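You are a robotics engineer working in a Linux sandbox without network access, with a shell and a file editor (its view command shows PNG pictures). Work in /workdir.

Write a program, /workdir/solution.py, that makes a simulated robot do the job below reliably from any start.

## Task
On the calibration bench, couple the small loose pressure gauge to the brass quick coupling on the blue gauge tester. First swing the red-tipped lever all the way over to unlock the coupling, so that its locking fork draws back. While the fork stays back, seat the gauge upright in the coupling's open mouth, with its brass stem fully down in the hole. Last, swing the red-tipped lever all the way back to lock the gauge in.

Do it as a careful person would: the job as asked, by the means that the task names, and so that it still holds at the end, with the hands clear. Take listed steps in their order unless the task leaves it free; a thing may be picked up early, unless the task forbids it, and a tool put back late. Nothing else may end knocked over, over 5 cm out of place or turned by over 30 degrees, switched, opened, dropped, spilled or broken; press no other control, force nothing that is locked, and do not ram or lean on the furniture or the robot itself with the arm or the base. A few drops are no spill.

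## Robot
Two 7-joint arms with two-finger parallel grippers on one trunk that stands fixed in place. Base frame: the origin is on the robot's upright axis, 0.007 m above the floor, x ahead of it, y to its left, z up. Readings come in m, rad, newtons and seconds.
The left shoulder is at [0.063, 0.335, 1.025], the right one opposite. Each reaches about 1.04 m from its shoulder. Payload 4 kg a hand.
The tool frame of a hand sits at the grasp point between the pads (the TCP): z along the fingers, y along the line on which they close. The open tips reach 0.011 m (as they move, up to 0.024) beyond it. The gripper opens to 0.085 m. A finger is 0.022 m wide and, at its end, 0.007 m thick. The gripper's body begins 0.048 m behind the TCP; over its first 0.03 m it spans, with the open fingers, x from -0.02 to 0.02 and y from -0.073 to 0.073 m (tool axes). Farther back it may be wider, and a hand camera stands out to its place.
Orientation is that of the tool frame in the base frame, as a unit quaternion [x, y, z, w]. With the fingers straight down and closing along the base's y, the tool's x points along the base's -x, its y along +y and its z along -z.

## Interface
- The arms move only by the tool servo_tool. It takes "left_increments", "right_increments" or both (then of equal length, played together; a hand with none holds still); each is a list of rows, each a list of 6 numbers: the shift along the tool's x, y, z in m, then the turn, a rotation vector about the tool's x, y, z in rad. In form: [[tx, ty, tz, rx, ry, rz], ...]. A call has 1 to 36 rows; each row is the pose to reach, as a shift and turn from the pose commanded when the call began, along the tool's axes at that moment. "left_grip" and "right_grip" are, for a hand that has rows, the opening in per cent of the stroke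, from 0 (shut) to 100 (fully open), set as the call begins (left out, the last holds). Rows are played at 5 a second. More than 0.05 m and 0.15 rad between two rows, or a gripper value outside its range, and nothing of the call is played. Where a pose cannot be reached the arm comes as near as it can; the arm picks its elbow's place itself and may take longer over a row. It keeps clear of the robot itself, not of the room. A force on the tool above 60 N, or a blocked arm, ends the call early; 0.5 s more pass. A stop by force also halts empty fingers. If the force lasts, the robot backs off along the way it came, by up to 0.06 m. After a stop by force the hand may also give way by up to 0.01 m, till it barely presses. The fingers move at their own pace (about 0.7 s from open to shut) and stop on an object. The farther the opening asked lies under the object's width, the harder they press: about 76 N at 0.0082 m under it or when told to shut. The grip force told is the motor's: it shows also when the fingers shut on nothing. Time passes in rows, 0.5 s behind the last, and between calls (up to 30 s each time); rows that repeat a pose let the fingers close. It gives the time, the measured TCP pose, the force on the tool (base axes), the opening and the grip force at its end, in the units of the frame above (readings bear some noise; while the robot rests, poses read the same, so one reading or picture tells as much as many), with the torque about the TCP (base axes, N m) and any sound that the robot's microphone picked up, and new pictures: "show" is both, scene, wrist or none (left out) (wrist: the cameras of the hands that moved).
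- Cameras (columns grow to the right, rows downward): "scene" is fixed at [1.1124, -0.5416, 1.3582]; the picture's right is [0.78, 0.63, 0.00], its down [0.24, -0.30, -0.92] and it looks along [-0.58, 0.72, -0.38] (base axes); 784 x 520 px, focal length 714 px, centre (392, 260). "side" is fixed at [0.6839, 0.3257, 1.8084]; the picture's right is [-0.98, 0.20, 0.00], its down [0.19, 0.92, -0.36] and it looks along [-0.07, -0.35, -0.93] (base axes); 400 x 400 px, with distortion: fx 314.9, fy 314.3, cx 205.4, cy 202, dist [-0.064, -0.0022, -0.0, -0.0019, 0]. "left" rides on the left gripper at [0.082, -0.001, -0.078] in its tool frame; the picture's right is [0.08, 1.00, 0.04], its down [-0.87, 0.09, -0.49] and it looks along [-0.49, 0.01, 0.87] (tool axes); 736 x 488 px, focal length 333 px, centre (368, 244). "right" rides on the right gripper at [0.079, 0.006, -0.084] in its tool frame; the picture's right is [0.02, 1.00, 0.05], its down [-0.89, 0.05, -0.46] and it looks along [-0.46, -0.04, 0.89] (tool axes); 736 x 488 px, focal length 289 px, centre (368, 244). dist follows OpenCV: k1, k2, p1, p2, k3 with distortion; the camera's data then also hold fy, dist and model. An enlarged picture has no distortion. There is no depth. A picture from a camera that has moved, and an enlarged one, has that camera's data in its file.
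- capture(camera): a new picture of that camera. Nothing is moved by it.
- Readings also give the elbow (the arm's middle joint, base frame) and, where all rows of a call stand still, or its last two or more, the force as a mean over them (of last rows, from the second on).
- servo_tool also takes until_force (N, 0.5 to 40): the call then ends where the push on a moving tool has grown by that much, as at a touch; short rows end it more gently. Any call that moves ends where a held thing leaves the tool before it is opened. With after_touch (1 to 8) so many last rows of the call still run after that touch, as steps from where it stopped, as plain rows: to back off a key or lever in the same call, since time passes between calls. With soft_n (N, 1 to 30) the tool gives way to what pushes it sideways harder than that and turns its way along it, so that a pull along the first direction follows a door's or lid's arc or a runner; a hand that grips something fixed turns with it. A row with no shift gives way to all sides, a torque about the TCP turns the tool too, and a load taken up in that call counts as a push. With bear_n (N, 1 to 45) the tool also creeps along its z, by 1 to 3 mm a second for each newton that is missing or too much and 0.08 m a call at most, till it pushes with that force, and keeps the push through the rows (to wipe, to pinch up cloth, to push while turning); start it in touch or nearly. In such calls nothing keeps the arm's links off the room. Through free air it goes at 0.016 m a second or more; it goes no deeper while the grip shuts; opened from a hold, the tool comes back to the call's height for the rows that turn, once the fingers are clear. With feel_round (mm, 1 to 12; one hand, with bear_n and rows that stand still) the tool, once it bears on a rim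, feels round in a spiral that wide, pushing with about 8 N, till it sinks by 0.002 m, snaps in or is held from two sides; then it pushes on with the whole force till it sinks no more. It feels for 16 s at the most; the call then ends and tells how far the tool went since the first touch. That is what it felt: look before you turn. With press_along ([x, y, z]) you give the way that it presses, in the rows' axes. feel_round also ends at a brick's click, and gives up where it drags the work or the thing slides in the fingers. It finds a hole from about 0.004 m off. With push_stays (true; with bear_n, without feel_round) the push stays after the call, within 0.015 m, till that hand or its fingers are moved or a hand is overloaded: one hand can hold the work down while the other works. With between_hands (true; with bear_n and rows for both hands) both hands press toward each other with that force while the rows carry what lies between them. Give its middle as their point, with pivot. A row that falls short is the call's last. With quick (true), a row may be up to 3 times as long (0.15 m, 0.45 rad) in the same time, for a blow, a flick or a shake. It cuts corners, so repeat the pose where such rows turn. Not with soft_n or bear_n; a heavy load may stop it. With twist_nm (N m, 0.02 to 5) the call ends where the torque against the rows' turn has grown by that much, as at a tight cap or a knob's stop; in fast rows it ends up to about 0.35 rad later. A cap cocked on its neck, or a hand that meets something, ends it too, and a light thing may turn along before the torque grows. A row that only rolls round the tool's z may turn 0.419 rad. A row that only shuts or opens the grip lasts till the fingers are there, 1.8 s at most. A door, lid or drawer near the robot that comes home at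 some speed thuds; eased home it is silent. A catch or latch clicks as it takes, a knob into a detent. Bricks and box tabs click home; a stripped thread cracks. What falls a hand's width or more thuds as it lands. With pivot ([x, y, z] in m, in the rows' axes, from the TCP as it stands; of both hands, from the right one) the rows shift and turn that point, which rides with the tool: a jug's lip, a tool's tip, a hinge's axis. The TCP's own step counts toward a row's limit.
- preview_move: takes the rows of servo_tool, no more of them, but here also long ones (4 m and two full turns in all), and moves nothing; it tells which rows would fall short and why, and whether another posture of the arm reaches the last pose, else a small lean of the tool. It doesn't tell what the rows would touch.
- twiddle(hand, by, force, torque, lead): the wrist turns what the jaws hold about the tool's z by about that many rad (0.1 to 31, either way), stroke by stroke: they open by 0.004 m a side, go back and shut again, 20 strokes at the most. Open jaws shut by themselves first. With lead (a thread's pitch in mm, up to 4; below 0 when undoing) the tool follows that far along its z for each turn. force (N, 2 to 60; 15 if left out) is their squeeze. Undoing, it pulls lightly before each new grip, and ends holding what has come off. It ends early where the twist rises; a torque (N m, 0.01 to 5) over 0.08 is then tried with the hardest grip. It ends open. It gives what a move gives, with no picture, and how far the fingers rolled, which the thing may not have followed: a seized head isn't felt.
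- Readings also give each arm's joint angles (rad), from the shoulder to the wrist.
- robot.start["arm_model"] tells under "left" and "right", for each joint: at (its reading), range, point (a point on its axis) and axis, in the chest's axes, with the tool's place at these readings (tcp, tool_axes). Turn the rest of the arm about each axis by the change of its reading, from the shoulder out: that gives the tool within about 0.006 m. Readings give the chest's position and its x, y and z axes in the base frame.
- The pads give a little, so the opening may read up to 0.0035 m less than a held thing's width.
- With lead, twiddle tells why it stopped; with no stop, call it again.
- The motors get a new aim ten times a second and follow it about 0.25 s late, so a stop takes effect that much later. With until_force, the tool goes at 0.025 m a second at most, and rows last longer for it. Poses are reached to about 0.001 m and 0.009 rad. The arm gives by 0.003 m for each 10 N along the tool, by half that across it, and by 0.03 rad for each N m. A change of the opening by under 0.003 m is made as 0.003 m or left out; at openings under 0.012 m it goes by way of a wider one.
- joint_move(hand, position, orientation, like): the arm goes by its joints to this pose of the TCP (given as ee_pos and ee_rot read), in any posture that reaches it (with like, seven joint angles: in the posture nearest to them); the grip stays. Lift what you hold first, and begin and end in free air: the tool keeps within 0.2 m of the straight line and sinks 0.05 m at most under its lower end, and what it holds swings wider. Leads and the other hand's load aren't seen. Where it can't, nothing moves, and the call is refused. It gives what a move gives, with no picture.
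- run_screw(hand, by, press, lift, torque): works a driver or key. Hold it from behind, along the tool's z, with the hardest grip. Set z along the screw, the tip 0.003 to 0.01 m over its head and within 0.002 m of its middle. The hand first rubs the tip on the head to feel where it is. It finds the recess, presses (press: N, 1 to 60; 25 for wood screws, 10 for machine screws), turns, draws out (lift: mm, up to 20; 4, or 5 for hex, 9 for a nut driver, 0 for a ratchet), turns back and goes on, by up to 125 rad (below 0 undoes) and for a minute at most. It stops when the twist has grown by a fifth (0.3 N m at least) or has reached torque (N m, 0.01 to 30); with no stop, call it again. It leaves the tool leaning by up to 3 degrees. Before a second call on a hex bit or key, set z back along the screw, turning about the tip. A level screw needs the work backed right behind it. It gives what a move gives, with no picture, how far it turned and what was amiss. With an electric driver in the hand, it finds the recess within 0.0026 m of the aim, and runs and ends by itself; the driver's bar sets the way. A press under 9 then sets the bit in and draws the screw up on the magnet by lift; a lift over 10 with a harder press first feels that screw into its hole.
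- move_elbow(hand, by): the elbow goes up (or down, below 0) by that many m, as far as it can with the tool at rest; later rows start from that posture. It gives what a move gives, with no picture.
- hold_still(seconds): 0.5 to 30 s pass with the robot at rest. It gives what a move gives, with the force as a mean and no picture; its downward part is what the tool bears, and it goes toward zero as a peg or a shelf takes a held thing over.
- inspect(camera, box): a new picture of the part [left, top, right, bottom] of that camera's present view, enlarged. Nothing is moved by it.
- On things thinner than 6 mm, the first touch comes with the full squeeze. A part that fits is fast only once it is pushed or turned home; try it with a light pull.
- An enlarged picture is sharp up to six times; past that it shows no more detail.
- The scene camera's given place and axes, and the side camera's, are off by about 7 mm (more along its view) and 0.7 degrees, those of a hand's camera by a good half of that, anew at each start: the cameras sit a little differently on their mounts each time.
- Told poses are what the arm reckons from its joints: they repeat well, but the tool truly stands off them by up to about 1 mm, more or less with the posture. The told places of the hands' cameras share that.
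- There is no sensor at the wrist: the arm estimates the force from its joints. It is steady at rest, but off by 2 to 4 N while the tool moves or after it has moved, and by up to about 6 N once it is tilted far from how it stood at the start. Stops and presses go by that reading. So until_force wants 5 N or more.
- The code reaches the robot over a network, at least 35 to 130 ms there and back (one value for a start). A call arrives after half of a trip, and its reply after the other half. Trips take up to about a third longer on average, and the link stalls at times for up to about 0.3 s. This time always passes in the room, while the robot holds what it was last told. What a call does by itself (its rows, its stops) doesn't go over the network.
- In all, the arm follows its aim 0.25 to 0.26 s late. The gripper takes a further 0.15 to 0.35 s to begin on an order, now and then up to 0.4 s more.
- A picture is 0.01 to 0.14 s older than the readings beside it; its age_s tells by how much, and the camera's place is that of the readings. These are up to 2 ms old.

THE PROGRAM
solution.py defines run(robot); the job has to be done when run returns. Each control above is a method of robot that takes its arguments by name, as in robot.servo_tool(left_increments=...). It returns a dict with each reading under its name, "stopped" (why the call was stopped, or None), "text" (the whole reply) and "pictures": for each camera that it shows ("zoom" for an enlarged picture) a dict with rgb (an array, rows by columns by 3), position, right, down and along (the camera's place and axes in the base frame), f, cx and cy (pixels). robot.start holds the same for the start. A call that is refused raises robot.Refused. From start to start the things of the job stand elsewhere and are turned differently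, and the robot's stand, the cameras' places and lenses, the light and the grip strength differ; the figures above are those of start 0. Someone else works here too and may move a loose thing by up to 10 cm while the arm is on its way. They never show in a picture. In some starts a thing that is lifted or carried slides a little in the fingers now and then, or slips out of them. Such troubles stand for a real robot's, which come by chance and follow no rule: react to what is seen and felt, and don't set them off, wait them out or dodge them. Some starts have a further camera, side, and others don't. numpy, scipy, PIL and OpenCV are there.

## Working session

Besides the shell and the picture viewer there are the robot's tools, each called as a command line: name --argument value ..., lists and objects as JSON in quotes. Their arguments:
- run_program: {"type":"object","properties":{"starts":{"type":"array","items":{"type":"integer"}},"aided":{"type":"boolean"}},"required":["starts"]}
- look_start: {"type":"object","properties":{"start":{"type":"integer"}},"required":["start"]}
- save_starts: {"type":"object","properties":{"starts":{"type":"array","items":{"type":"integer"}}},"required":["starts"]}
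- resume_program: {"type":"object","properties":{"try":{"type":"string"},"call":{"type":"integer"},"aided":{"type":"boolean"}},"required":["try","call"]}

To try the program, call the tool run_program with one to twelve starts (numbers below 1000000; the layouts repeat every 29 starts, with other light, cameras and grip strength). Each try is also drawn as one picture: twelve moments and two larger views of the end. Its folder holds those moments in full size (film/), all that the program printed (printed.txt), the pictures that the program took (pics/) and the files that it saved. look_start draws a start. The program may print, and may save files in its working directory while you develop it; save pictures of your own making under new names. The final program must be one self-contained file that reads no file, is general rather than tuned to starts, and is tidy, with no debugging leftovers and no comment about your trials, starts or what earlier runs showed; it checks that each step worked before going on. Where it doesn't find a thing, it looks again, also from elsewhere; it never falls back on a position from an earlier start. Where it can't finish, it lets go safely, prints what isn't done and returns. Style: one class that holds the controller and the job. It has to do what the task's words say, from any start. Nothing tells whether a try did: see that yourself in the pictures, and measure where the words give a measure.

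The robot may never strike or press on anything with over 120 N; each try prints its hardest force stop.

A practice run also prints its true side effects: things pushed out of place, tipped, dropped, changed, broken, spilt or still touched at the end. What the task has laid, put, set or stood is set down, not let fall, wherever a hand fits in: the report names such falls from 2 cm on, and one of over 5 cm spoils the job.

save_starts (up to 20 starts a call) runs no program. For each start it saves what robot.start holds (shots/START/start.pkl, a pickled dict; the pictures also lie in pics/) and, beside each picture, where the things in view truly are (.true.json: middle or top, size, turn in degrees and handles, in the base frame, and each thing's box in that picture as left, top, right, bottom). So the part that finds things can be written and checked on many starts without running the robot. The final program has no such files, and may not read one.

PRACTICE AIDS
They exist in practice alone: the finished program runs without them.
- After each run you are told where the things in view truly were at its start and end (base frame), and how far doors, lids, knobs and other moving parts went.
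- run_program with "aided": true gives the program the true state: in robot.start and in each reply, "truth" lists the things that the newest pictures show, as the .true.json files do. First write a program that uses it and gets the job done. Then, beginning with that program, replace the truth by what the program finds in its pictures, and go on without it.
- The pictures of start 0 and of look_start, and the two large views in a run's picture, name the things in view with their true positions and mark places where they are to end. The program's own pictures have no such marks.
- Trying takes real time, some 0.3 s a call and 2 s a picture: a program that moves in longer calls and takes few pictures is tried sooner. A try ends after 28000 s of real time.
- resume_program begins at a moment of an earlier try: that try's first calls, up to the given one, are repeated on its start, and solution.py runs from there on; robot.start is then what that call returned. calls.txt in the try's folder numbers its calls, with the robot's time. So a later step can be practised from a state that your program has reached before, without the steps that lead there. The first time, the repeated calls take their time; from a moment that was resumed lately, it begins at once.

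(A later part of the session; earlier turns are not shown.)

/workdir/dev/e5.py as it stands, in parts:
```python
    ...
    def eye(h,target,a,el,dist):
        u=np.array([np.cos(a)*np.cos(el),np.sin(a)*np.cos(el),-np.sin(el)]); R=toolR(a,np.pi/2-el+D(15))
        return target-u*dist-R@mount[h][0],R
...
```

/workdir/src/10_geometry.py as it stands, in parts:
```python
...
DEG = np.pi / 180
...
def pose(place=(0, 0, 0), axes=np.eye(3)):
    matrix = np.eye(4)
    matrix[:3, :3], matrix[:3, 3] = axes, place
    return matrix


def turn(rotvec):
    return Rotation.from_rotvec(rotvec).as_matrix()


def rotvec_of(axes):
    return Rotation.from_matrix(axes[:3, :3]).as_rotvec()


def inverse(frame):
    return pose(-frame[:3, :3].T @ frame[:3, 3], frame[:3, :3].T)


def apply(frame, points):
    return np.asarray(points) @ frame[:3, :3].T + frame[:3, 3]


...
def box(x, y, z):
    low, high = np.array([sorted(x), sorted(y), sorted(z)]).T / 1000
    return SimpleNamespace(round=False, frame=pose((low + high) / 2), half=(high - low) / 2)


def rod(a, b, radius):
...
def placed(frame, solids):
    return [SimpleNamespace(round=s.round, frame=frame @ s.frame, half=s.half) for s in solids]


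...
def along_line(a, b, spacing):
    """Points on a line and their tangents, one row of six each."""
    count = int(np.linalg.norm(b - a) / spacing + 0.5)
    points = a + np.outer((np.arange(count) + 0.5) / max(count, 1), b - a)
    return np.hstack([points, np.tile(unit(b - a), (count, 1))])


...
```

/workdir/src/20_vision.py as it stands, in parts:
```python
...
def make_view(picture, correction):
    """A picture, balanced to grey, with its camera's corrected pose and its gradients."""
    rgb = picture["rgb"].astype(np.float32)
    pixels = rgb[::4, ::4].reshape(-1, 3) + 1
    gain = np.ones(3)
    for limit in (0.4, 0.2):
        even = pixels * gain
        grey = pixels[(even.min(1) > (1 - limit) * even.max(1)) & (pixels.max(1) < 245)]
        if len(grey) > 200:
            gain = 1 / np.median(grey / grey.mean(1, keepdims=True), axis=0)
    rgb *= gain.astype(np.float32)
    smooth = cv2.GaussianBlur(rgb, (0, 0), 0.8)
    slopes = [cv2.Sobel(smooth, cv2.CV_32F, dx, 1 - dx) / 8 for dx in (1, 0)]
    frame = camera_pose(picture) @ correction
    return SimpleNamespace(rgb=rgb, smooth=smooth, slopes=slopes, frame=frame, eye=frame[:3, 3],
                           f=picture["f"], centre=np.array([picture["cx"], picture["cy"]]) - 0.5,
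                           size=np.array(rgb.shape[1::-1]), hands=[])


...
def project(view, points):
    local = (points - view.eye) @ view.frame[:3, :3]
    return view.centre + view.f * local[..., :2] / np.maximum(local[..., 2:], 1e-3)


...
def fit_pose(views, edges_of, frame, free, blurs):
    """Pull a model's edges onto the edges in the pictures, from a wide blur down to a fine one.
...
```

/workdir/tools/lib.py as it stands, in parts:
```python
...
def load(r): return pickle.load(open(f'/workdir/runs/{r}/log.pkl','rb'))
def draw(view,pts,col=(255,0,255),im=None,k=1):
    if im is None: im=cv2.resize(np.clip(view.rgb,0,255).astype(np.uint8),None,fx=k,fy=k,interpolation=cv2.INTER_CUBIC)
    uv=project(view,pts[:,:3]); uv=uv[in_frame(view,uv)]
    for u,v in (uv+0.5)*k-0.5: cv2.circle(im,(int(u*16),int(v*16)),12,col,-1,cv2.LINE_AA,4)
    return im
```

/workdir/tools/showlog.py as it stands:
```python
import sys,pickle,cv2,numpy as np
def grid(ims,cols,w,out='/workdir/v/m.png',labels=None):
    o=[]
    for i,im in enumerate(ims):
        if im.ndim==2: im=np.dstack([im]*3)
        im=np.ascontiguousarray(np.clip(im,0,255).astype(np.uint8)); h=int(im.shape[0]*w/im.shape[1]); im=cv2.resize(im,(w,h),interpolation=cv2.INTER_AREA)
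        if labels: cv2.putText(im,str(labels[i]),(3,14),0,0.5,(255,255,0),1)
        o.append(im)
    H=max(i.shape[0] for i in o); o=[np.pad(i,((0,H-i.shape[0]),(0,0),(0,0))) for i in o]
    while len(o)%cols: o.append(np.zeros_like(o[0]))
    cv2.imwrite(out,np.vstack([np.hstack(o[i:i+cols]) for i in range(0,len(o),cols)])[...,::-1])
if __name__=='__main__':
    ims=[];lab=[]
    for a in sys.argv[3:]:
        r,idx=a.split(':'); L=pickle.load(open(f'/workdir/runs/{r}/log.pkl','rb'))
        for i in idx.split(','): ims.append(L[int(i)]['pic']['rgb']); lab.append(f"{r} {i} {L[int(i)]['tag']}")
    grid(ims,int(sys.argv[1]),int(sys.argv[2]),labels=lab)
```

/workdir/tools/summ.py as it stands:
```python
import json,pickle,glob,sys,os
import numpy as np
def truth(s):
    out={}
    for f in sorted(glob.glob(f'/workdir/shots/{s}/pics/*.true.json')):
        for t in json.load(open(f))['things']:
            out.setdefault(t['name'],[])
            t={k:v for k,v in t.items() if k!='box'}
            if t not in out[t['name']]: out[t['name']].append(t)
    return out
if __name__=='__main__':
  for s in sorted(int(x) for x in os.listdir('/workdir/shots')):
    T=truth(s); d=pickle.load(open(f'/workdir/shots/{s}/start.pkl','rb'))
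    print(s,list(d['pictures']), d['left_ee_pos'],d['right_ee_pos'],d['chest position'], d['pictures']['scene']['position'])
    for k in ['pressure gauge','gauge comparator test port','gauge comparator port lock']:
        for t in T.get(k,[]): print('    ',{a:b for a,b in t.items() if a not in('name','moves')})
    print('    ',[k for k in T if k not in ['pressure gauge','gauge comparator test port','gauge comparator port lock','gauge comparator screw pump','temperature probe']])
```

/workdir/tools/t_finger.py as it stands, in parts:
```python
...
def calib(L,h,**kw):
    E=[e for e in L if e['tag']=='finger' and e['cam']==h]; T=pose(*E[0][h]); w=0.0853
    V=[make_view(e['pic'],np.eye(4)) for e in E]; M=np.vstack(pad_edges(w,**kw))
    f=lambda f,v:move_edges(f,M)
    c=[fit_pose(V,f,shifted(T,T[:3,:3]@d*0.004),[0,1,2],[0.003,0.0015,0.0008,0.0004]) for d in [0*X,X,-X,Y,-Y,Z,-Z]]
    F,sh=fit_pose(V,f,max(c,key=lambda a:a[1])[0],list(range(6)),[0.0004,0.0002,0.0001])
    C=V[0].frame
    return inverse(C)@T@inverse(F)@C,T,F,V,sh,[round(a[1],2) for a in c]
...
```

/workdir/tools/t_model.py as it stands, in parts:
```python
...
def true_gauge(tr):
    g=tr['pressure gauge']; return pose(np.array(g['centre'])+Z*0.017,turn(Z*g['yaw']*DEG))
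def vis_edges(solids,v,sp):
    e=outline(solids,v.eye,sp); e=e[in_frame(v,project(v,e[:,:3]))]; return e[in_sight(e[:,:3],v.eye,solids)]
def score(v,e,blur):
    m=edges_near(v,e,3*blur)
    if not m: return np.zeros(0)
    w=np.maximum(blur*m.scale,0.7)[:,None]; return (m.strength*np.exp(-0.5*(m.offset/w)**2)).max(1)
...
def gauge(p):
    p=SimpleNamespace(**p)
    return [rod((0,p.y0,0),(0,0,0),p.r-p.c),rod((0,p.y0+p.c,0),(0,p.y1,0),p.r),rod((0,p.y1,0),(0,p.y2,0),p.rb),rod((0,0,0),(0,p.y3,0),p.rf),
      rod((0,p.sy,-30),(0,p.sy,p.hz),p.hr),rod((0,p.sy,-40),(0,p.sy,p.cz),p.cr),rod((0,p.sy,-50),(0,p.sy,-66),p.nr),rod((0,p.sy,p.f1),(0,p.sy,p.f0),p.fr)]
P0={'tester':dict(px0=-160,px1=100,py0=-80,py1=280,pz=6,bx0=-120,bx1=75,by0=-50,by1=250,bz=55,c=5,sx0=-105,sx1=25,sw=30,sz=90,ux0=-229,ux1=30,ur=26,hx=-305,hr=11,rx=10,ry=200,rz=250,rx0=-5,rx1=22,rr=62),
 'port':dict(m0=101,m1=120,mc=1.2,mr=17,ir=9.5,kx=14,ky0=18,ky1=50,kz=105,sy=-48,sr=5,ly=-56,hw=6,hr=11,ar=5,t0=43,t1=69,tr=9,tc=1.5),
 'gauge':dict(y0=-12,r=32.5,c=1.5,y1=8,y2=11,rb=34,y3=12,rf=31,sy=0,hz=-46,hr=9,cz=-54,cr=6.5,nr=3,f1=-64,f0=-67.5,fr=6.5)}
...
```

View /workdir/v/m.png

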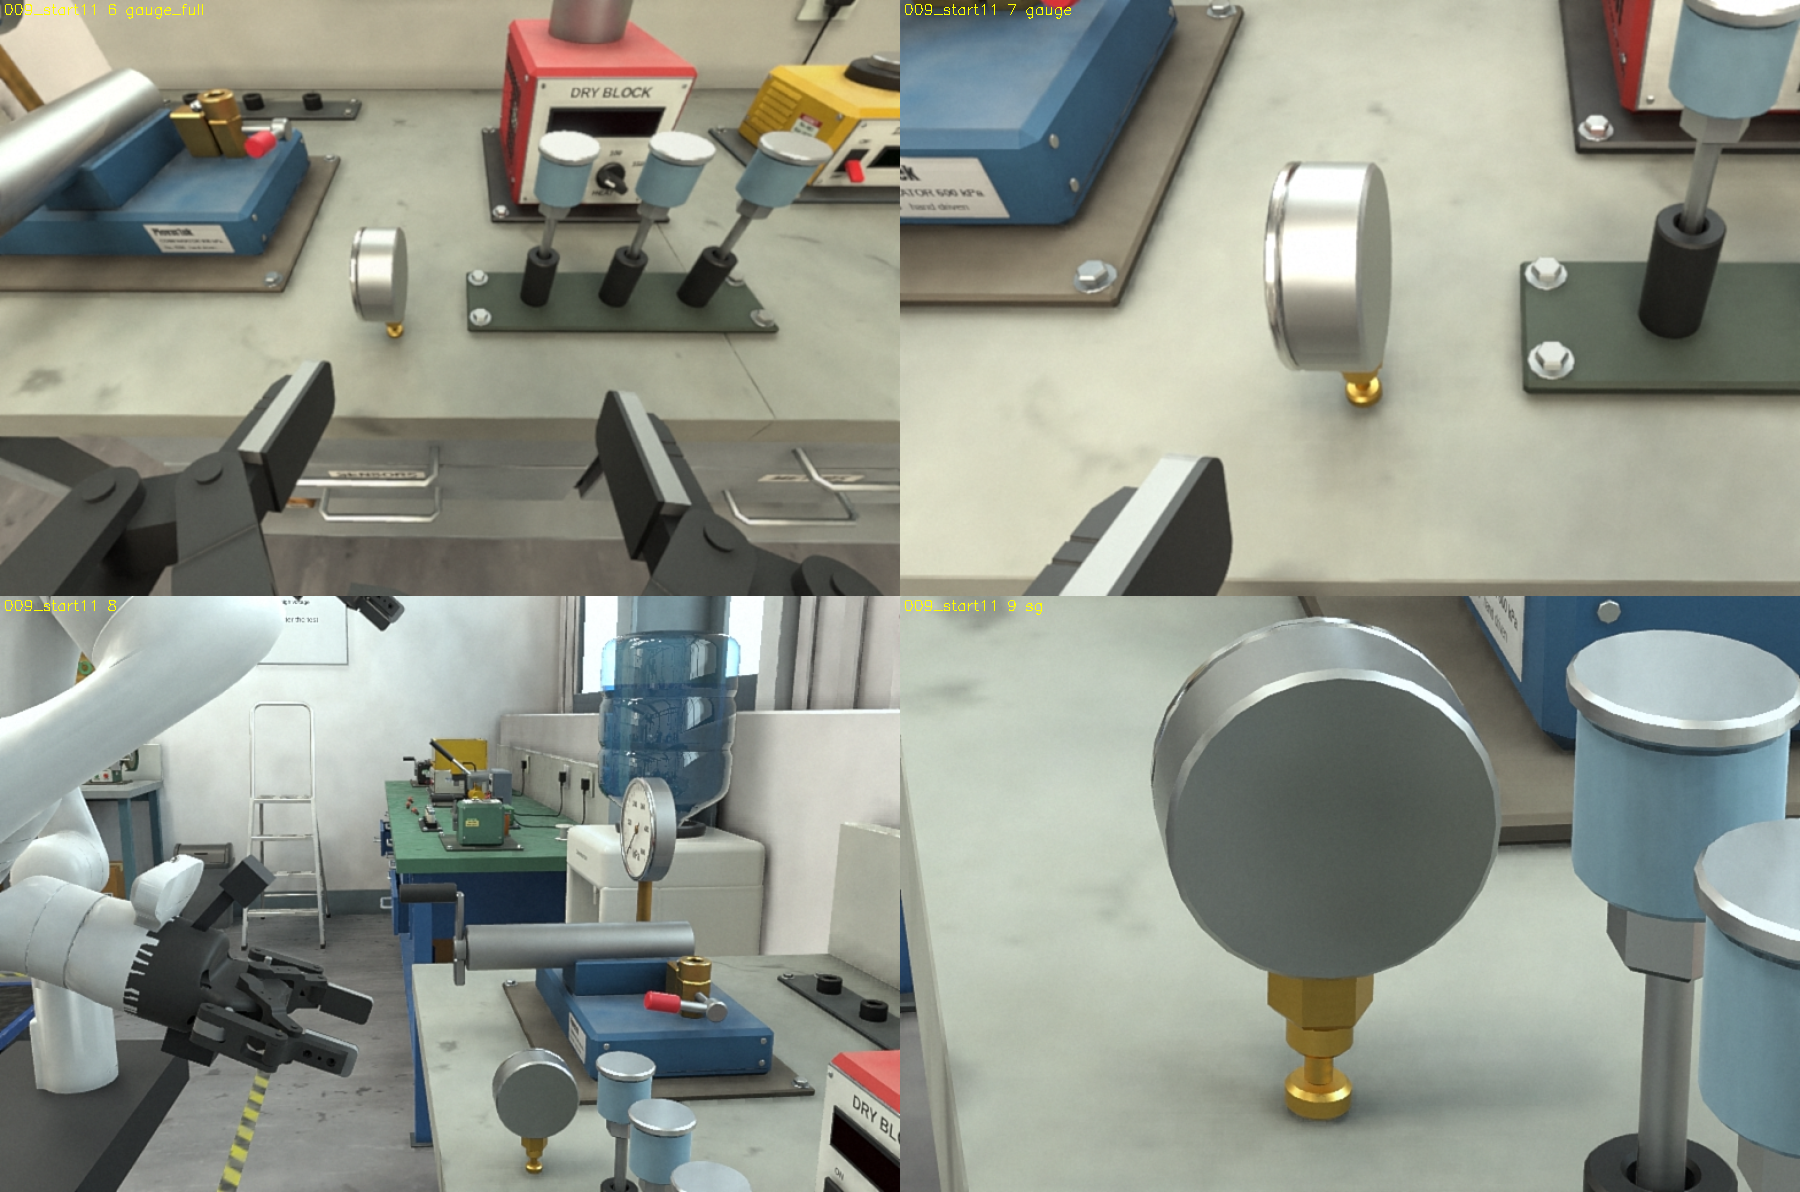

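```bash
cd /workdir && python3 -c "
import pickle,numpy as np
d=pickle.load(open('shots/0/start.pkl','rb'))
print([k for k in d])
for h in ('left','right'):
    m=d['arm_model'][h]; print(type(m), m if not isinstance(m,dict) else '')
    if isinstance(m,dict):
        for k,v in m.items(): print(h,k,v)
for s in range(0,40,3):
    d=pickle.load(open(f'shots/{s}/start.pkl','rb')); print(s,d['chest position'],d['chest axes'][0],d['left_ee_pos'],d['right_ee_pos'])
" && cd tools && cat > t_prof.py <<'E'
from t_model import *
L=load('009_start11'); K=calib(L,'right')[0]
e=L[7]; v=make_view(e['pic'],K); G=true_gauge(e['truth'])
print(apply(inverse(G),v.eye))
p=dict(P0['gauge']); p.update(y0=-12,r=33,c=1.5,y1=11,y2=14,rb=34,y3=15.5,rf=32)
im=draw(v,vis_edges(placed(G,gauge(p)),v,0.002),k=4)
im0=draw(v,np.zeros((0,3)),k=4)
grid([im0[480:1400,1100:1700],im[480:1400,1100:1700]],2,700)
E
python3 t_prof.py
```

```text
['stopped', 'text', 't', 'left_ee_pos', 'left_ee_rot', 'left_ft_force', 'left_torque', 'left_opening', 'left_finger_force', 'left_joint angles', 'left_elbow', 'right_ee_pos', 'right_ee_rot', 'right_ft_force', 'right_torque', 'right_opening', 'right_finger_force', 'right_joint angles', 'right_elbow', 'chest position', 'chest axes', 'pictures', 'arm_model']
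<class 'dict'> 
left at [0.56252, 0.01501, 0.04538, 1.39138, -0.0007, 1.73556, 2.62445]
left range [[-3.05433, 3.05433], [-2.19911, 2.19911], [-3.05433, 3.05433], [0.03491, 2.53073], [-3.05433, 3.05433], [-2.04204, 2.04204], [-3.05433, 3.05433]]
left point [[0.06, 0.33, -0.1284], [0.0629, 0.3345, 0.0], [0.069, 0.3382, 0.2104], [0.0685, 0.331, 0.4207], [0.2441, 0.2238, 0.4548], [0.3348, 0.172, 0.4721], [0.3347, 0.1719, 0.3047]]
left axis [[0.0, 0.0, -1.0], [0.5333, 0.8459, 0.0], [0.0128, -0.008, 0.9999], [0.4944, 0.8692, 0.0007], [0.8575, -0.4878, 0.1636], [0.4945, 0.8692, 0.0001], [-0.0003, 0.0002, -1.0]]
left slides [False, False, False, False, False, False, False]
left tcp [0.3346, 0.1719, 0.1626]
left tool_axes [[-1.0, 0.0, 0.0003], [0.0, 1.0, 0.0002], [-0.0003, 0.0002, -1.0]]
<class 'dict'> 
right at [0.0665, 0.29287, -0.55152, 1.27758, 0.15167, 1.61268, 2.54905]
right range [[-3.05433, 3.05433], [-2.19911, 2.19911], [-3.05433, 3.05433], [0.03491, 2.53073], [-3.05433, 3.05433], [-2.04204, 2.04204], [-3.05433, 3.05433]]
right point [[0.06, -0.33, -0.1284], [0.0604, -0.3354, 0.0], [0.1214, -0.3377, 0.2014], [0.1784, -0.3285, 0.4038], [0.3476, -0.207, 0.4134], [0.4353, -0.1477, 0.4178], [0.4351, -0.1476, 0.2504]]
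right axis [[0.0, 0.0, 1.0], [-0.0664, 0.9978, 0.0], [-0.288, -0.0192, -0.9574], [-0.5572, 0.8165, 0.1513], [-0.8289, -0.5579, -0.0414], [-0.5584, 0.8296, 0.0002], [0.0006, 0.0001, 1.0]]
right slides [False, False, False, False, False, False, False]
right tcp [0.4351, -0.1476, 0.1083]
right tool_axes [[-1.0, 0.0001, 0.0006], [0.0001, 1.0, -0.0001], [-0.0006, -0.0001, -1.0]]
0 [-0.0, -0.0002, 1.0248] [1.0, 0.0, 0.0] [0.3348, 0.1719, 1.1874] [0.435, -0.1477, 1.133]
3 [0.0001, 0.0001, 1.0247] [1.0, 0.0, 0.0] [0.3413, 0.1574, 1.1934] [0.3684, -0.0773, 1.1367]
6 [-0.0001, -0.0, 1.025] [1.0, -0.0002, 0.0] [0.3255, 0.1878, 1.1945] [0.3414, -0.1578, 1.2104]
9 [0.0, 0.0001, 1.0247] [1.0, 0.0, 0.0] [0.3355, 0.1699, 1.2146] [0.361, -0.1057, 1.1435]
12 [0.0001, -0.0001, 1.0248] [1.0, 0.0002, 0.0] [0.3253, 0.1895, 1.1937] [0.3668, -0.0841, 1.1459]
15 [-0.0001, 0.0001, 1.025] [1.0, -0.0003, 0.0] [0.3973, 0.2313, 1.1689] [0.361, -0.1053, 1.1758]
18 [0.0001, -0.0002, 1.0247] [1.0, -0.0005, 0.0] [0.3739, 0.0419, 1.2546] [0.3542, -0.2945, 1.2075]
21 [0.0002, 0.0001, 1.0248] [1.0, -0.0001, 0.0] [0.3613, 0.2842, 1.1959] [0.3756, -0.0158, 1.2267]
24 [0.0, 0.0001, 1.0247] [1.0, -0.0003, 0.0] [0.2976, 0.455, 1.1739] [0.3753, 0.0235, 1.1473]
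27 [-0.0001, -0.0001, 1.0249] [1.0, -0.0005, 0.0] [0.4072, 0.2133, 1.1425] [0.4319, -0.1579, 1.1426]
30 [-0.0001, -0.0, 1.0248] [1.0, 0.0003, 0.0] [0.3092, 0.2144, 1.2236] [0.3643, -0.0925, 1.1795]
33 [-0.0, -0.0, 1.0247] [1.0, -0.0004, 0.0] [0.4033, 0.2208, 1.1433] [0.3592, -0.1131, 1.1643]
36 [-0.0001, 0.0, 1.0248] [1.0, 0.0002, 0.0] [0.4343, 0.153, 1.1359] [0.3446, -0.1507, 1.1745]
39 [0.0002, 0.0001, 1.0248] [1.0, -0.0004, 0.0] [0.4173, 0.1933, 1.1493] [0.4117, -0.205, 1.1495]
[0.1951 0.054  0.1859]
```

View /workdir/v/m.png

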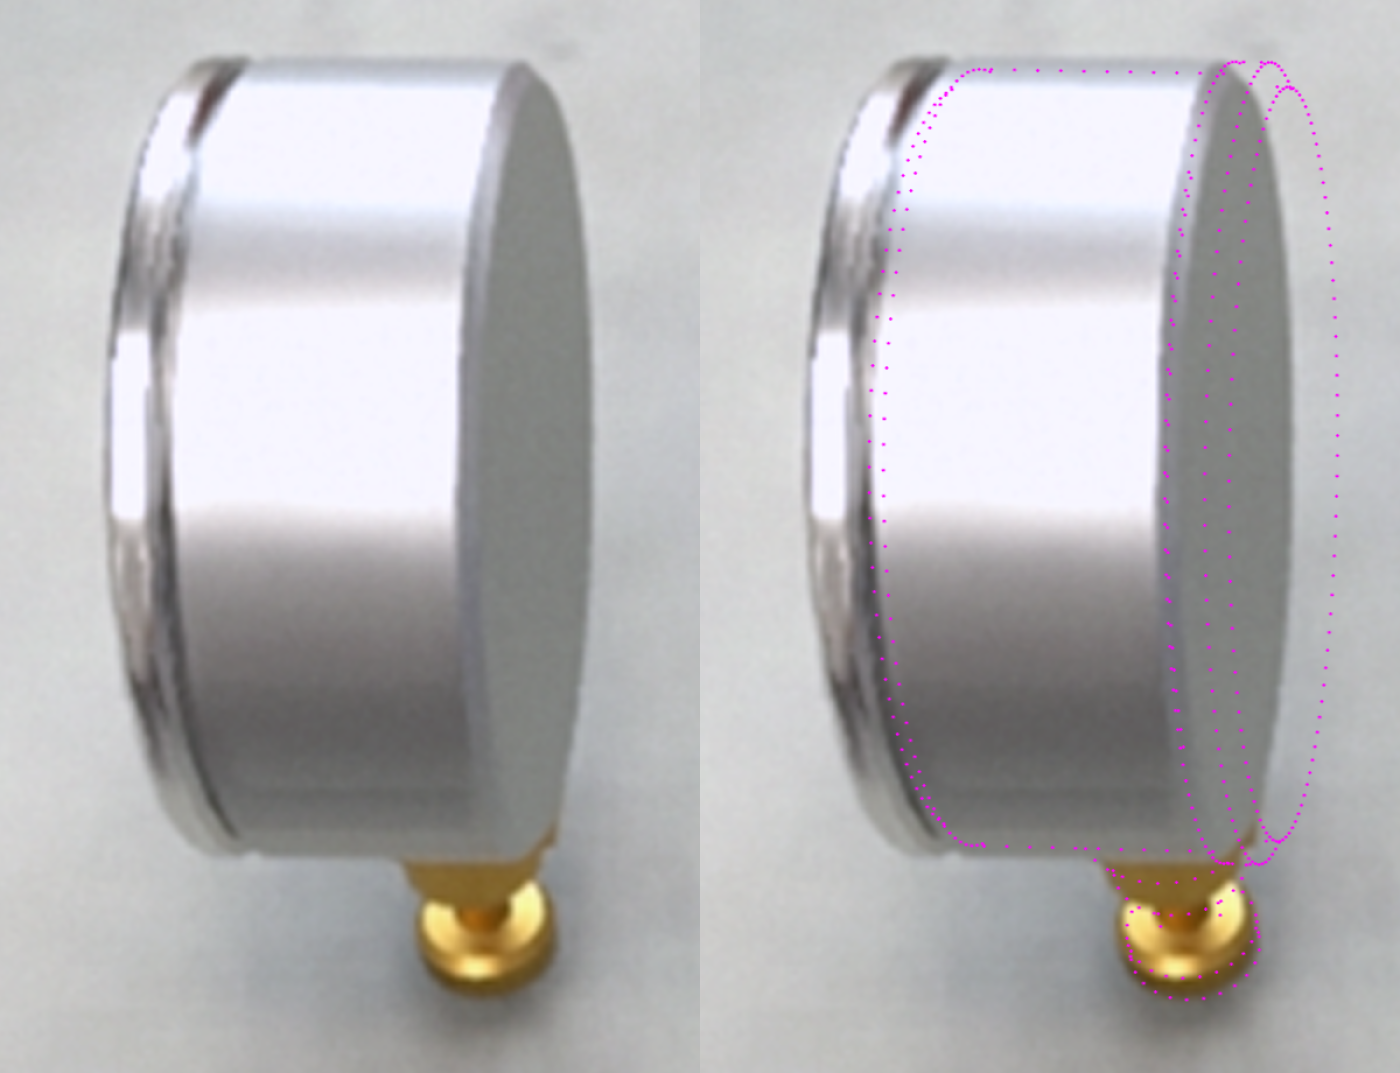

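```bash
cd /workdir/tools && cat > t_prof.py <<'E'
from t_model import *
def gauge(p):
    p=SimpleNamespace(**p)
    return [rod((0,-p.y0,0),(0,p.y0,0),p.r-p.c),rod((0,-p.y0+p.c,0),(0,p.y1,0),p.r),rod((0,p.yb,0),(0,p.y2,0),p.rb),rod((0,0,0),(0,p.y3,0),p.rf),
      rod((0,0,-30),(0,0,p.hz),p.hr),rod((0,0,-40),(0,0,p.cz),p.cr),rod((0,0,-50),(0,0,-66),p.nr),rod((0,0,p.f1),(0,0,p.f0),p.fr)]
p=dict(y0=12,r=34,c=1.4,y1=11,yb=13,y2=15.3,rb=33.8,y3=16,rf=30,hz=-46.4,hr=9.5,cz=-54,cr=6.5,nr=2.8,f1=-64,f0=-67.5,fr=6.6); P0=dict(p)
S=[]
for r in ['007_start12','007_start17','007_start22','008_start10','009_start11']:
    L=load(r); E=[e for e in L if e['tag']=='gauge']; K=calib(L,E[0]['cam'])[0]; V=[make_view(e['pic'],K) for e in E]
    G=true_gauge(E[-1]['truth']); c=[]
    for fl in (0,np.pi):
        G0=G@pose(axes=turn(Z*fl)); F,sh=fit_pose(V,lambda f,v:vis_edges(placed(f,gauge(p)),v,0.0012),G0,[0,1,2,5],[0.001,0.0005,0.0003]); c.append((sh,F,G0))
    print(r,[round(a[0],2) for a in c],E[-1]['truth']['pressure gauge']); sh,F,G0=max(c,key=lambda a:a[0]); S.append([F,V,G0])
for blur in (0.4,0.3,0.25):
    for s in S:
        s[0],sh=fit_pose(s[1],lambda f,v:vis_edges(placed(f,gauge(p)),v,0.0012),s[0],[0,1,2,5] if len(s[1])>1 else [0,1,5],[blur/1000]); D=inverse(s[2])@s[0]; print(round(sh,2),(D[:3,3]*1000).round(1),round(rotvec_of(D)[2]/DEG,1),end=' | ')
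    cost=lambda q:np.concatenate([score(v,vis_edges(placed(s[0],gauge(q)),v,0.0012),blur/1000) for s in S for v in s[1]]).mean()
    best=cost(p)
    for k in p:
        for d in (blur*0.7,-blur*0.7):
            while True:
                q=dict(p); q[k]+=d; c=cost(q)
                if c<=best+2e-4 or abs(q[k]-P0[k])>1.5: break
                p,best=q,c
    print(round(best,3))
print({k:round(v,1) for k,v in p.items()})
ims=[]
for s in S:
    for v in s[1]:
        im=draw(v,vis_edges(placed(s[0],gauge(p)),v,0.002),k=3); u,w=(project(v,apply(s[0],-Z*0.015))*3).astype(int); im=np.pad(im,((500,500),(500,500),(0,0))); ims.append(im[w:w+1000,u:u+1000])
grid(ims[-8:],4,480)
E
python3 t_prof.py
```

```text
007_start12 [np.float64(0.18), np.float64(0.42)] {'name': 'pressure gauge', 'centre': [0.782, -0.116, 0.907], 'size': [0.068, 0.024, 0.102], 'yaw': 107.0, 'tilt': 0, 'foot_top_z': [0.856, 0.958]}
007_start17 [np.float64(0.21), np.float64(0.27)] {'name': 'pressure gauge', 'centre': [0.686, -0.248, 0.893], 'size': [0.068, 0.024, 0.102], 'yaw': -75.0, 'tilt': 0, 'foot_top_z': [0.842, 0.944]}
007_start22 [np.float64(0.32), np.float64(0.42)] {'name': 'pressure gauge', 'centre': [0.59, 0.387, 0.909], 'size': [0.068, 0.024, 0.102], 'yaw': -136.0, 'tilt': 0, 'foot_top_z': [0.858, 0.96]}
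008_start10 [np.float64(0.28), np.float64(0.76)] {'name': 'pressure gauge', 'centre': [0.657, -0.069, 0.91], 'size': [0.068, 0.024, 0.102], 'yaw': -4.0, 'tilt': 0, 'foot_top_z': [0.859, 0.961]}
009_start11 [np.float64(0.24), np.float64(0.48)] {'name': 'pressure gauge', 'centre': [0.612, -0.091, 0.899], 'size': [0.068, 0.024, 0.102], 'yaw': -178.0, 'tilt': 0, 'foot_top_z': [0.848, 0.95]}
0.46 [-0.1 -0.9 -0.7] -0.4 | 0.31 [ 0.1 -0.7 -0.7] -0.6 | 0.48 [-0.5 -2.1 -1.8] 0.4 | 0.8 [ 1.  -3.4 -7.9] -0.0 | 0.52 [ 0.1  0.5 -0. ] 0.5 | 0.451
0.42 [-0.  -0.9 -0.6] -0.4 | 0.3 [ 0.2 -0.7 -1.1] -0.3 | 0.48 [-0.5 -1.8 -1.8] 0.2 | 0.77 [ 1.  -3.4 -7.9] 0.1 | 0.5 [ 0.1  0.6 -0. ] 0.5 | 0.415
0.38 [-0.  -1.  -0.5] -0.4 | 0.28 [ 0.2 -0.9 -1.2] -0.3 | 0.44 [-0.5 -2.  -1.9] 0.2 | 0.75 [ 1.  -3.4 -7.9] 0.1 | 0.47 [ 0.2  0.6 -0. ] 0.5 | 0.389
{'y0': 12, 'r': 34, 'c': 1.6, 'y1': 10.7, 'yb': 12.7, 'y2': 15.3, 'rb': 33.8, 'y3': 15.4, 'rf': 30.6, 'hz': -46.4, 'hr': 9.5, 'cz': -54, 'cr': 6.5, 'nr': 2.8, 'f1': -63.8, 'f0': -67.2, 'fr': 6.8}
```

View /workdir/v/m.png

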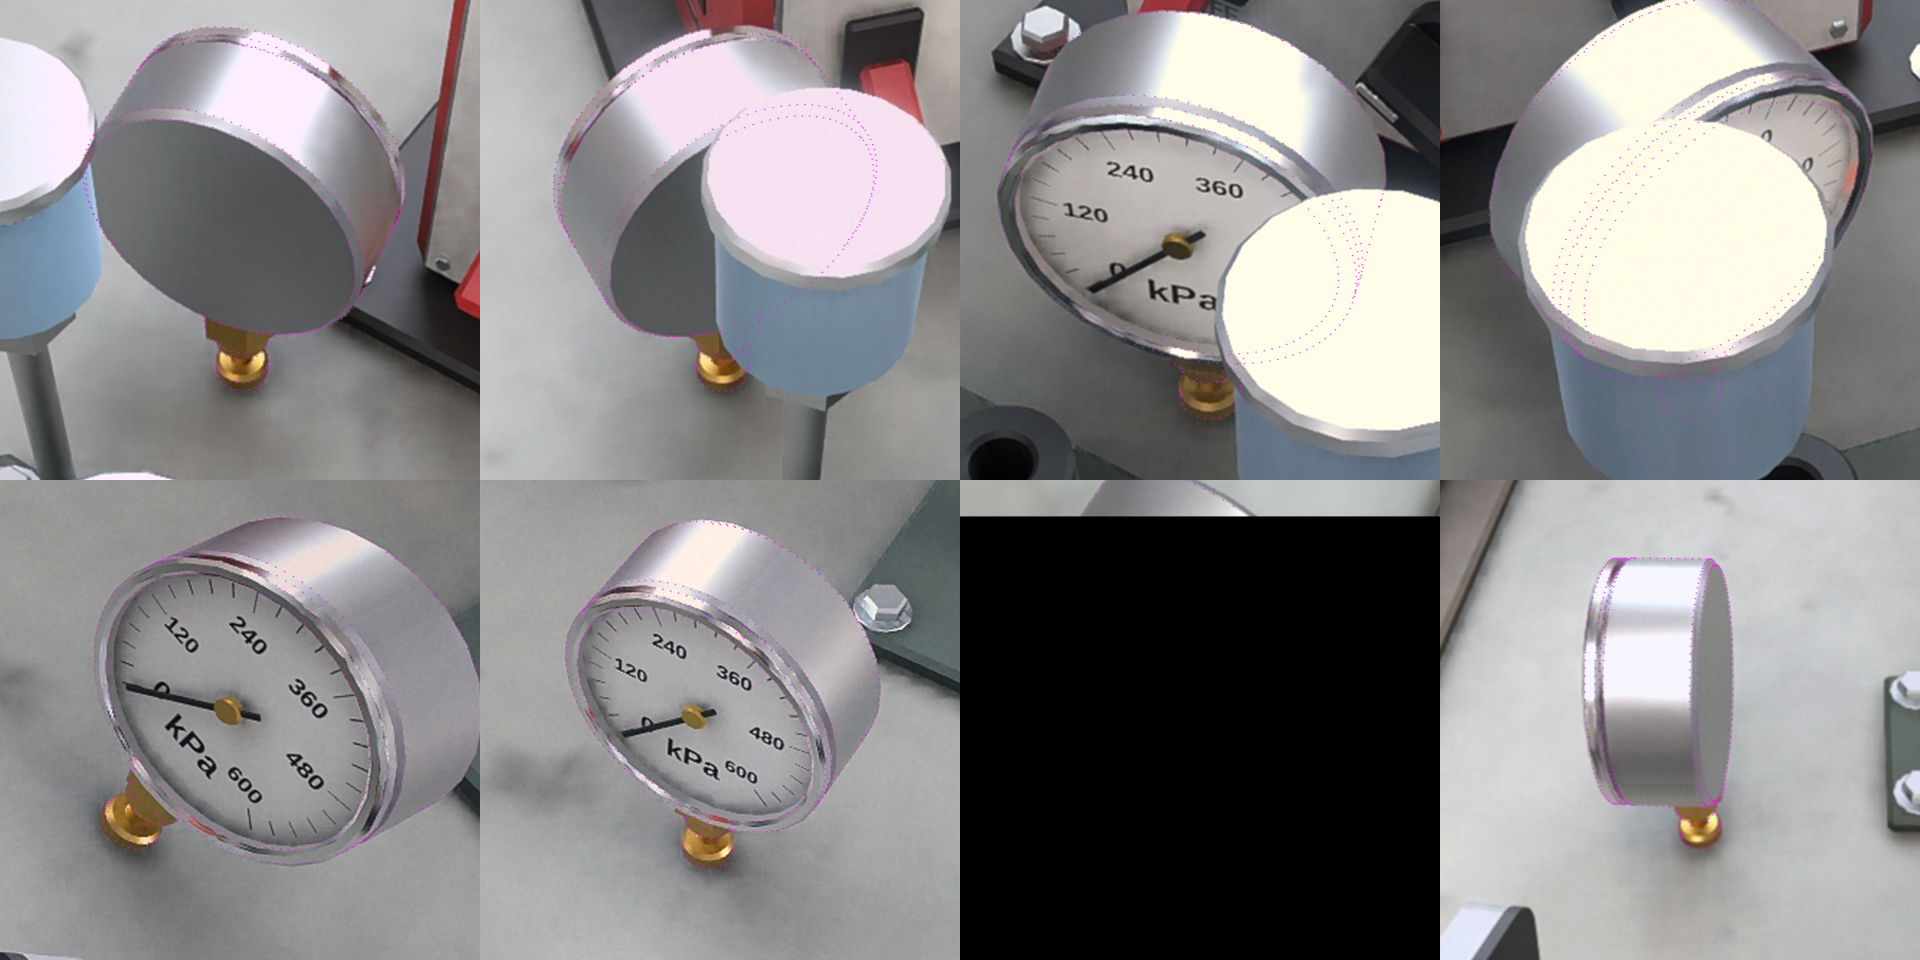

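```bash
cd /workdir/tools && python3 -c "
from summ import *
S=set();N={}
for s in range(40):
    T=truth(s)
    for k,v in T.items():
        for t in v:
            N.setdefault(k,set()).add(tuple(t.get('size',())))
for k,v in N.items(): print(k,list(v)[:4],len(v))
print(truth(0)['gauge comparator port lock'],truth(0)['gauge comparator test port'])
" && python3 showlog.py 3 640 007_start12:0,3,6,7,8,9,10 007_start22:0,3
```

```text
gauge comparator port lock [()] 1
pressure gauge [(0.068, 0.024, 0.102)] 1
gauge comparator test port [(0.017, 0.017)] 1
gauge comparator screw pump [()] 1
temperature probe [(0.038, 0.038, 0.14)] 1
gauge comparator vent valve [()] 1
dry block calibrator power switch [()] 1
gauge comparator locking fork [()] 1
dry block calibrator heat knob [()] 1
[{'name': 'gauge comparator port lock', 'centre': [0.878, -0.002, 0.934], 'handles': [[0.855, -0.003, 0.938]], 'moves': 'turns', 'axis': [0.03, -1.0, 0.0], 'pivot': [0.91, -0.001, 0.928], 'now': 80.0, 'shut_open': [0.0, 80.0]}] [{'name': 'gauge comparator test port', 'top': [0.909, 0.055, 0.943], 'size': [0.017, 0.017], 'yaw': -89.0}]
```

View /workdir/v/m.png

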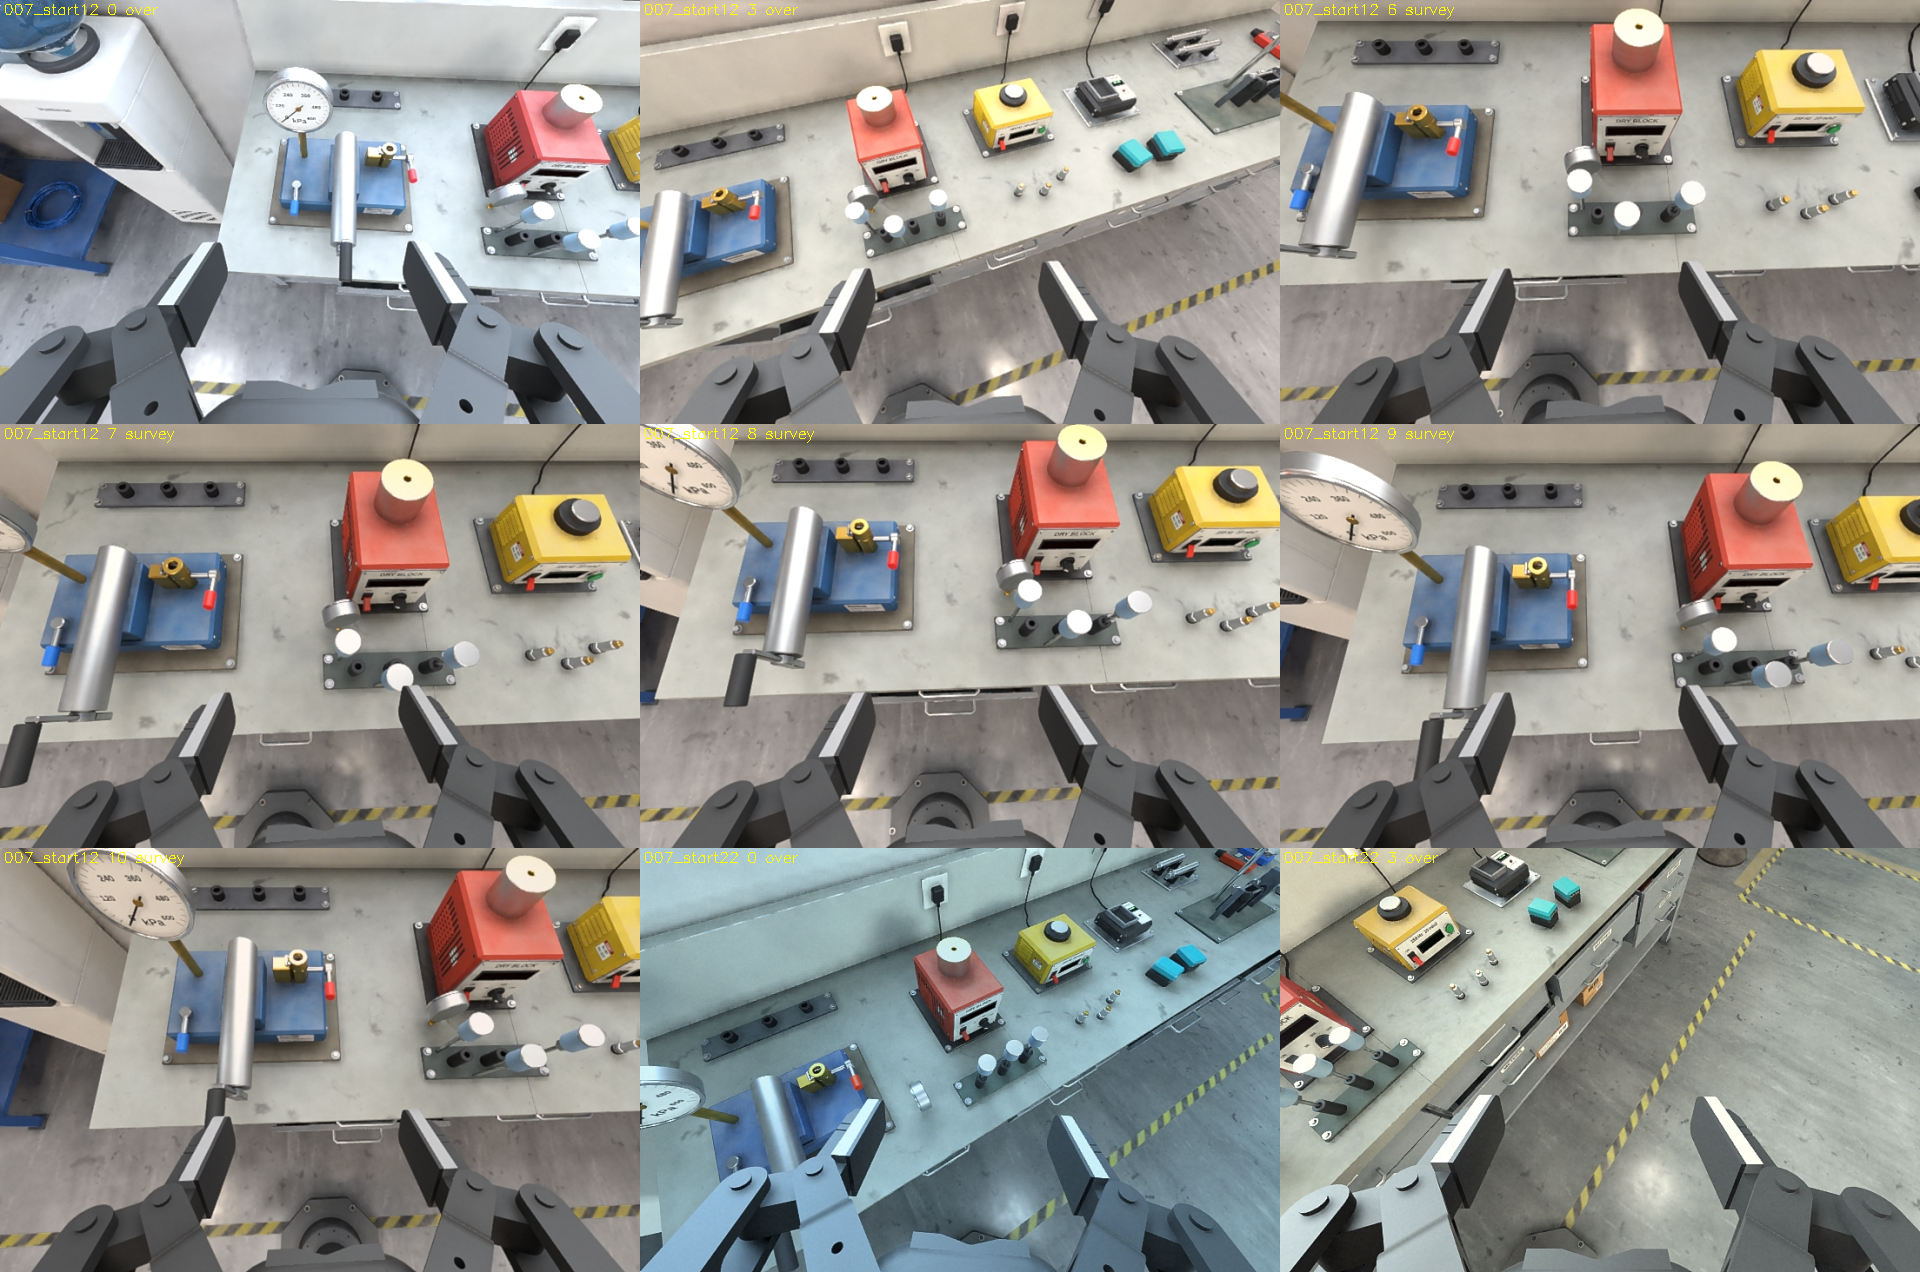

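```bash
cd /workdir && cat > src/15_models.py <<'E'


# ---------------------------------------------------------------- the shapes of the things

# Tester frame: origin on the bench under the coupling, x toward its back, y toward the pump.
FIXED_PARTS = [
    box((-160.5, 101), (-81, 281), (0, 5)),  # base plate
    box((-118, 72), (-43.5, 246.5), (10.5, 51.5)),  # body with its chamfers
    box((-112.5, 66.5), (-49, 252), (10.5, 51.5)),
    box((-112.5, 66.5), (-43.5, 246.5), (5, 57)),
    box((-106, 24), (67.4, 132.6), (57, 94)),  # screw pump
    rod((-229, 100, 110), (29, 100, 110), 26),
    box((-236, -228), (90, 110), (80, 185)),
    rod((-304, 100, 175), (-240, 100, 175), 10.5),
    rod((11, 200, 57), (11, 200, 175), 8),  # reference gauge
    rod((-7, 200, 233), (25, 200, 233), 62),
]
COUPLING = [
    rod((0, 0, 57), (0, 0, 100), 15),
    rod((0, 0, 101), (0, 0, 119), 16.4),
    rod((0, 0, 110), (0, 0, 120), 15.4),
    rod((0, 0, 110), (0, 0, 120), 9.5),  # rim of the hole
    box((-12.7, 12.7), (16, 47.6), (57, 103)),  # the fork's guide
    rod((0, -46, 85), (0, -15, 85), 4.2),  # the lever's shaft
]
MOUTH, SEAT = 0.120, 0.100

# Lever frame: origin on the pivot, y along the shaft, z along the arm.
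LEVER = [
    rod((0, -5.5, 0), (0, 5.5, 0), 10.8),
    rod((0, 0, 0), (0, 0, 50), 5),
    rod((0, 0, 40.6), (0, 0, 69), 8.8),  # red tip
]
PIVOT, TIP_RADIUS, TIP_WIDTH = np.array([0, -0.056, 0.085]), 0.056, 0.018
UNLOCKED, LOCKED = 0.0, 80 * DEG

# Gauge frame: origin in the middle of the case, y out of the dial, z away from the stem.
GAUGE = [
    rod((0, -12, 0), (0, 0, 0), 32.4),  # case
    rod((0, -10.4, 0), (0, 10.7, 0), 34),
    rod((0, 12.7, 0), (0, 15.3, 0), 33.8),  # bezel
    rod((0, 0, 0), (0, 15.4, 0), 30.6),
    rod((0, 0, -46.4), (0, 0, -30), 9.5),  # stem
    rod((0, 0, -54), (0, 0, -40), 6.5),
    rod((0, 0, -66), (0, 0, -50), 2.8),
    rod((0, 0, -67.2), (0, 0, -63.8), 6.8),
]
CASE_RADIUS, CASE_DEPTH, STEM_END = 0.034, 0.024, 0.068

WRIST, UPPER_ARM, FOREARM, WIDE_OPEN = 0.3095, 0.4208, 0.3143, 0.0853


def lever_frame(tester, angle):
    return tester @ pose(PIVOT, turn(-Y * angle))


def balls_along(*capsules):
    """Rows (x, y, z, radius) of balls that fill capsules (end, end, radius) given in mm."""
    rows = []
    for a, b, radius in capsules:
        count = int(np.ceil(np.linalg.norm(np.subtract(b, a)) / (0.6 * radius + 3))) + 1
        rows += [[*centre, radius] for centre in np.linspace(a, b, count)]
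    return np.array(rows) / 1000


def move_balls(frame, balls):
    return np.hstack([apply(frame, balls[:, :3]), balls[:, 3:]])


@cache
def hand_balls(opening):
    """The gripper, its camera and the wrist as balls in the tool frame."""
    half = opening * 500
    tip = np.sqrt(57 ** 2 - (half - 6) ** 2) - 33
    parts = [((0, 0, -68), (0, 0, -80), 23), ((0, -20, -85), (0, 20, -85), 25),
             ((0, 0, -105), (0, 0, -230), 42), ((0, 0, -230), (0, 0, -330), 56),
             ((-42, -7, -96), (-42, 7, -96), 17), ((-42, -7, -112), (-42, 7, -112), 18),
             ((82, 0, -100), (55, 0, -120), 27), ((57, -28, -153), (57, 28, -153), 29)]
    for side in (1, -1):
        for x in (-1, 0, 1):
            parts += [((7.5 * x, side * (half + 3.5), tip - 3.5), (7.5 * x, side * (half + 3.5), tip - 36), 4),
                      ((7 * x, side * (half + 6.5), tip - 11), (7 * x, side * (half + 6.5), tip - 36), 4)]
        for x in (-9, 9):
            knuckle = (x, side * (half + 24), tip - 50)
            parts += [((x, side * (half + 7), tip - 43), knuckle, 8),
                      (knuckle, (x, side * (55 + 0.28 * half), -62 - 0.65 * half), 9),
                      ((1.3 * x, side * (half + 7), tip - 45), (1.3 * x, side * 13, -80), 8)]
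    return balls_along(*parts)


GAUGE_BALLS = balls_along(
    ((0, 0, -38), (0, 0, -40), 9.5), ((0, 0, -46), (0, 0, -61), 7),
    *[(2 * [(23 * np.cos(a), 0, 23 * np.sin(a))] + [12]) for a in np.arange(12) * 30 * DEG])


def pad_edges():
    """The edges of the open finger pads that the hand's camera sees, in the tool frame."""
    lines = []
    for side in (1, -1):
        face, rubber, back = side * (WIDE_OPEN * 500 + np.array([0, 1.57, 6.66]))
        lines += [((x, y, -25.4), (x, y, 7))
                  for x, y in ((10.95, face), (10.95, rubber), (10.95, back), (-10.95, face))]
        lines += [((-10, y, -26.4), (10, y, -26.4)) for y in (face, rubber)]
        lines += [((10.95, face, -26.4), (10.95, back - side / 2, -26.4)), ((-8, face, 11), (8, face, 11))]
    return np.vstack([along_line(*np.array(line) / 1000, 0.0008) for line in lines])
E
sed -i '1i from functools import cache' src/10_geometry.py
python3 - <<'E'
import re
s=open('/workdir/src/20_vision.py').read()
s=s.replace("    rgb *= gain.astype(np.float32)\n","    rgb = np.minimum(rgb * gain, 255 * gain.min()).astype(np.float32)\n")
open('/workdir/src/20_vision.py','w').write(s)
E
cd tools && cat > t_col.py <<'E'
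from t_model import *
from summ import truth
def classes(rgb):
    h,s,v=cv2.split(cv2.cvtColor(rgb/255,cv2.COLOR_RGB2HSV))
    return dict(brass=(h>27)&(h<62)&(s>0.38)&(v>0.2),blue=(h>195)&(h<240)&(s>0.33)&(v>0.12),red=((h>340)|(h<14))&(s>0.42)&(v>0.25))
ims=[]
P=[]
for r,ii in (('007_start12',(0,8)),('007_start22',(0,8)),('007_start17',(0,8))):
    L=load(r); P+=[L[i]['pic'] for i in ii]
for s in (3,7,13,19,25,31):
    P.append(pickle.load(open(f'/workdir/shots/{s}/start.pkl','rb'))['pictures']['scene'])
for p in P:
    v=make_view(p,np.eye(4)); c=classes(v.smooth); im=v.rgb*0.6
    im[c['brass']]=(255,255,0); im[c['blue']]=(0,80,255); im[c['red']]=(255,0,0); ims.append(im)
grid(ims,3,640)
E
python3 t_col.py
```

```text
(no output)
```

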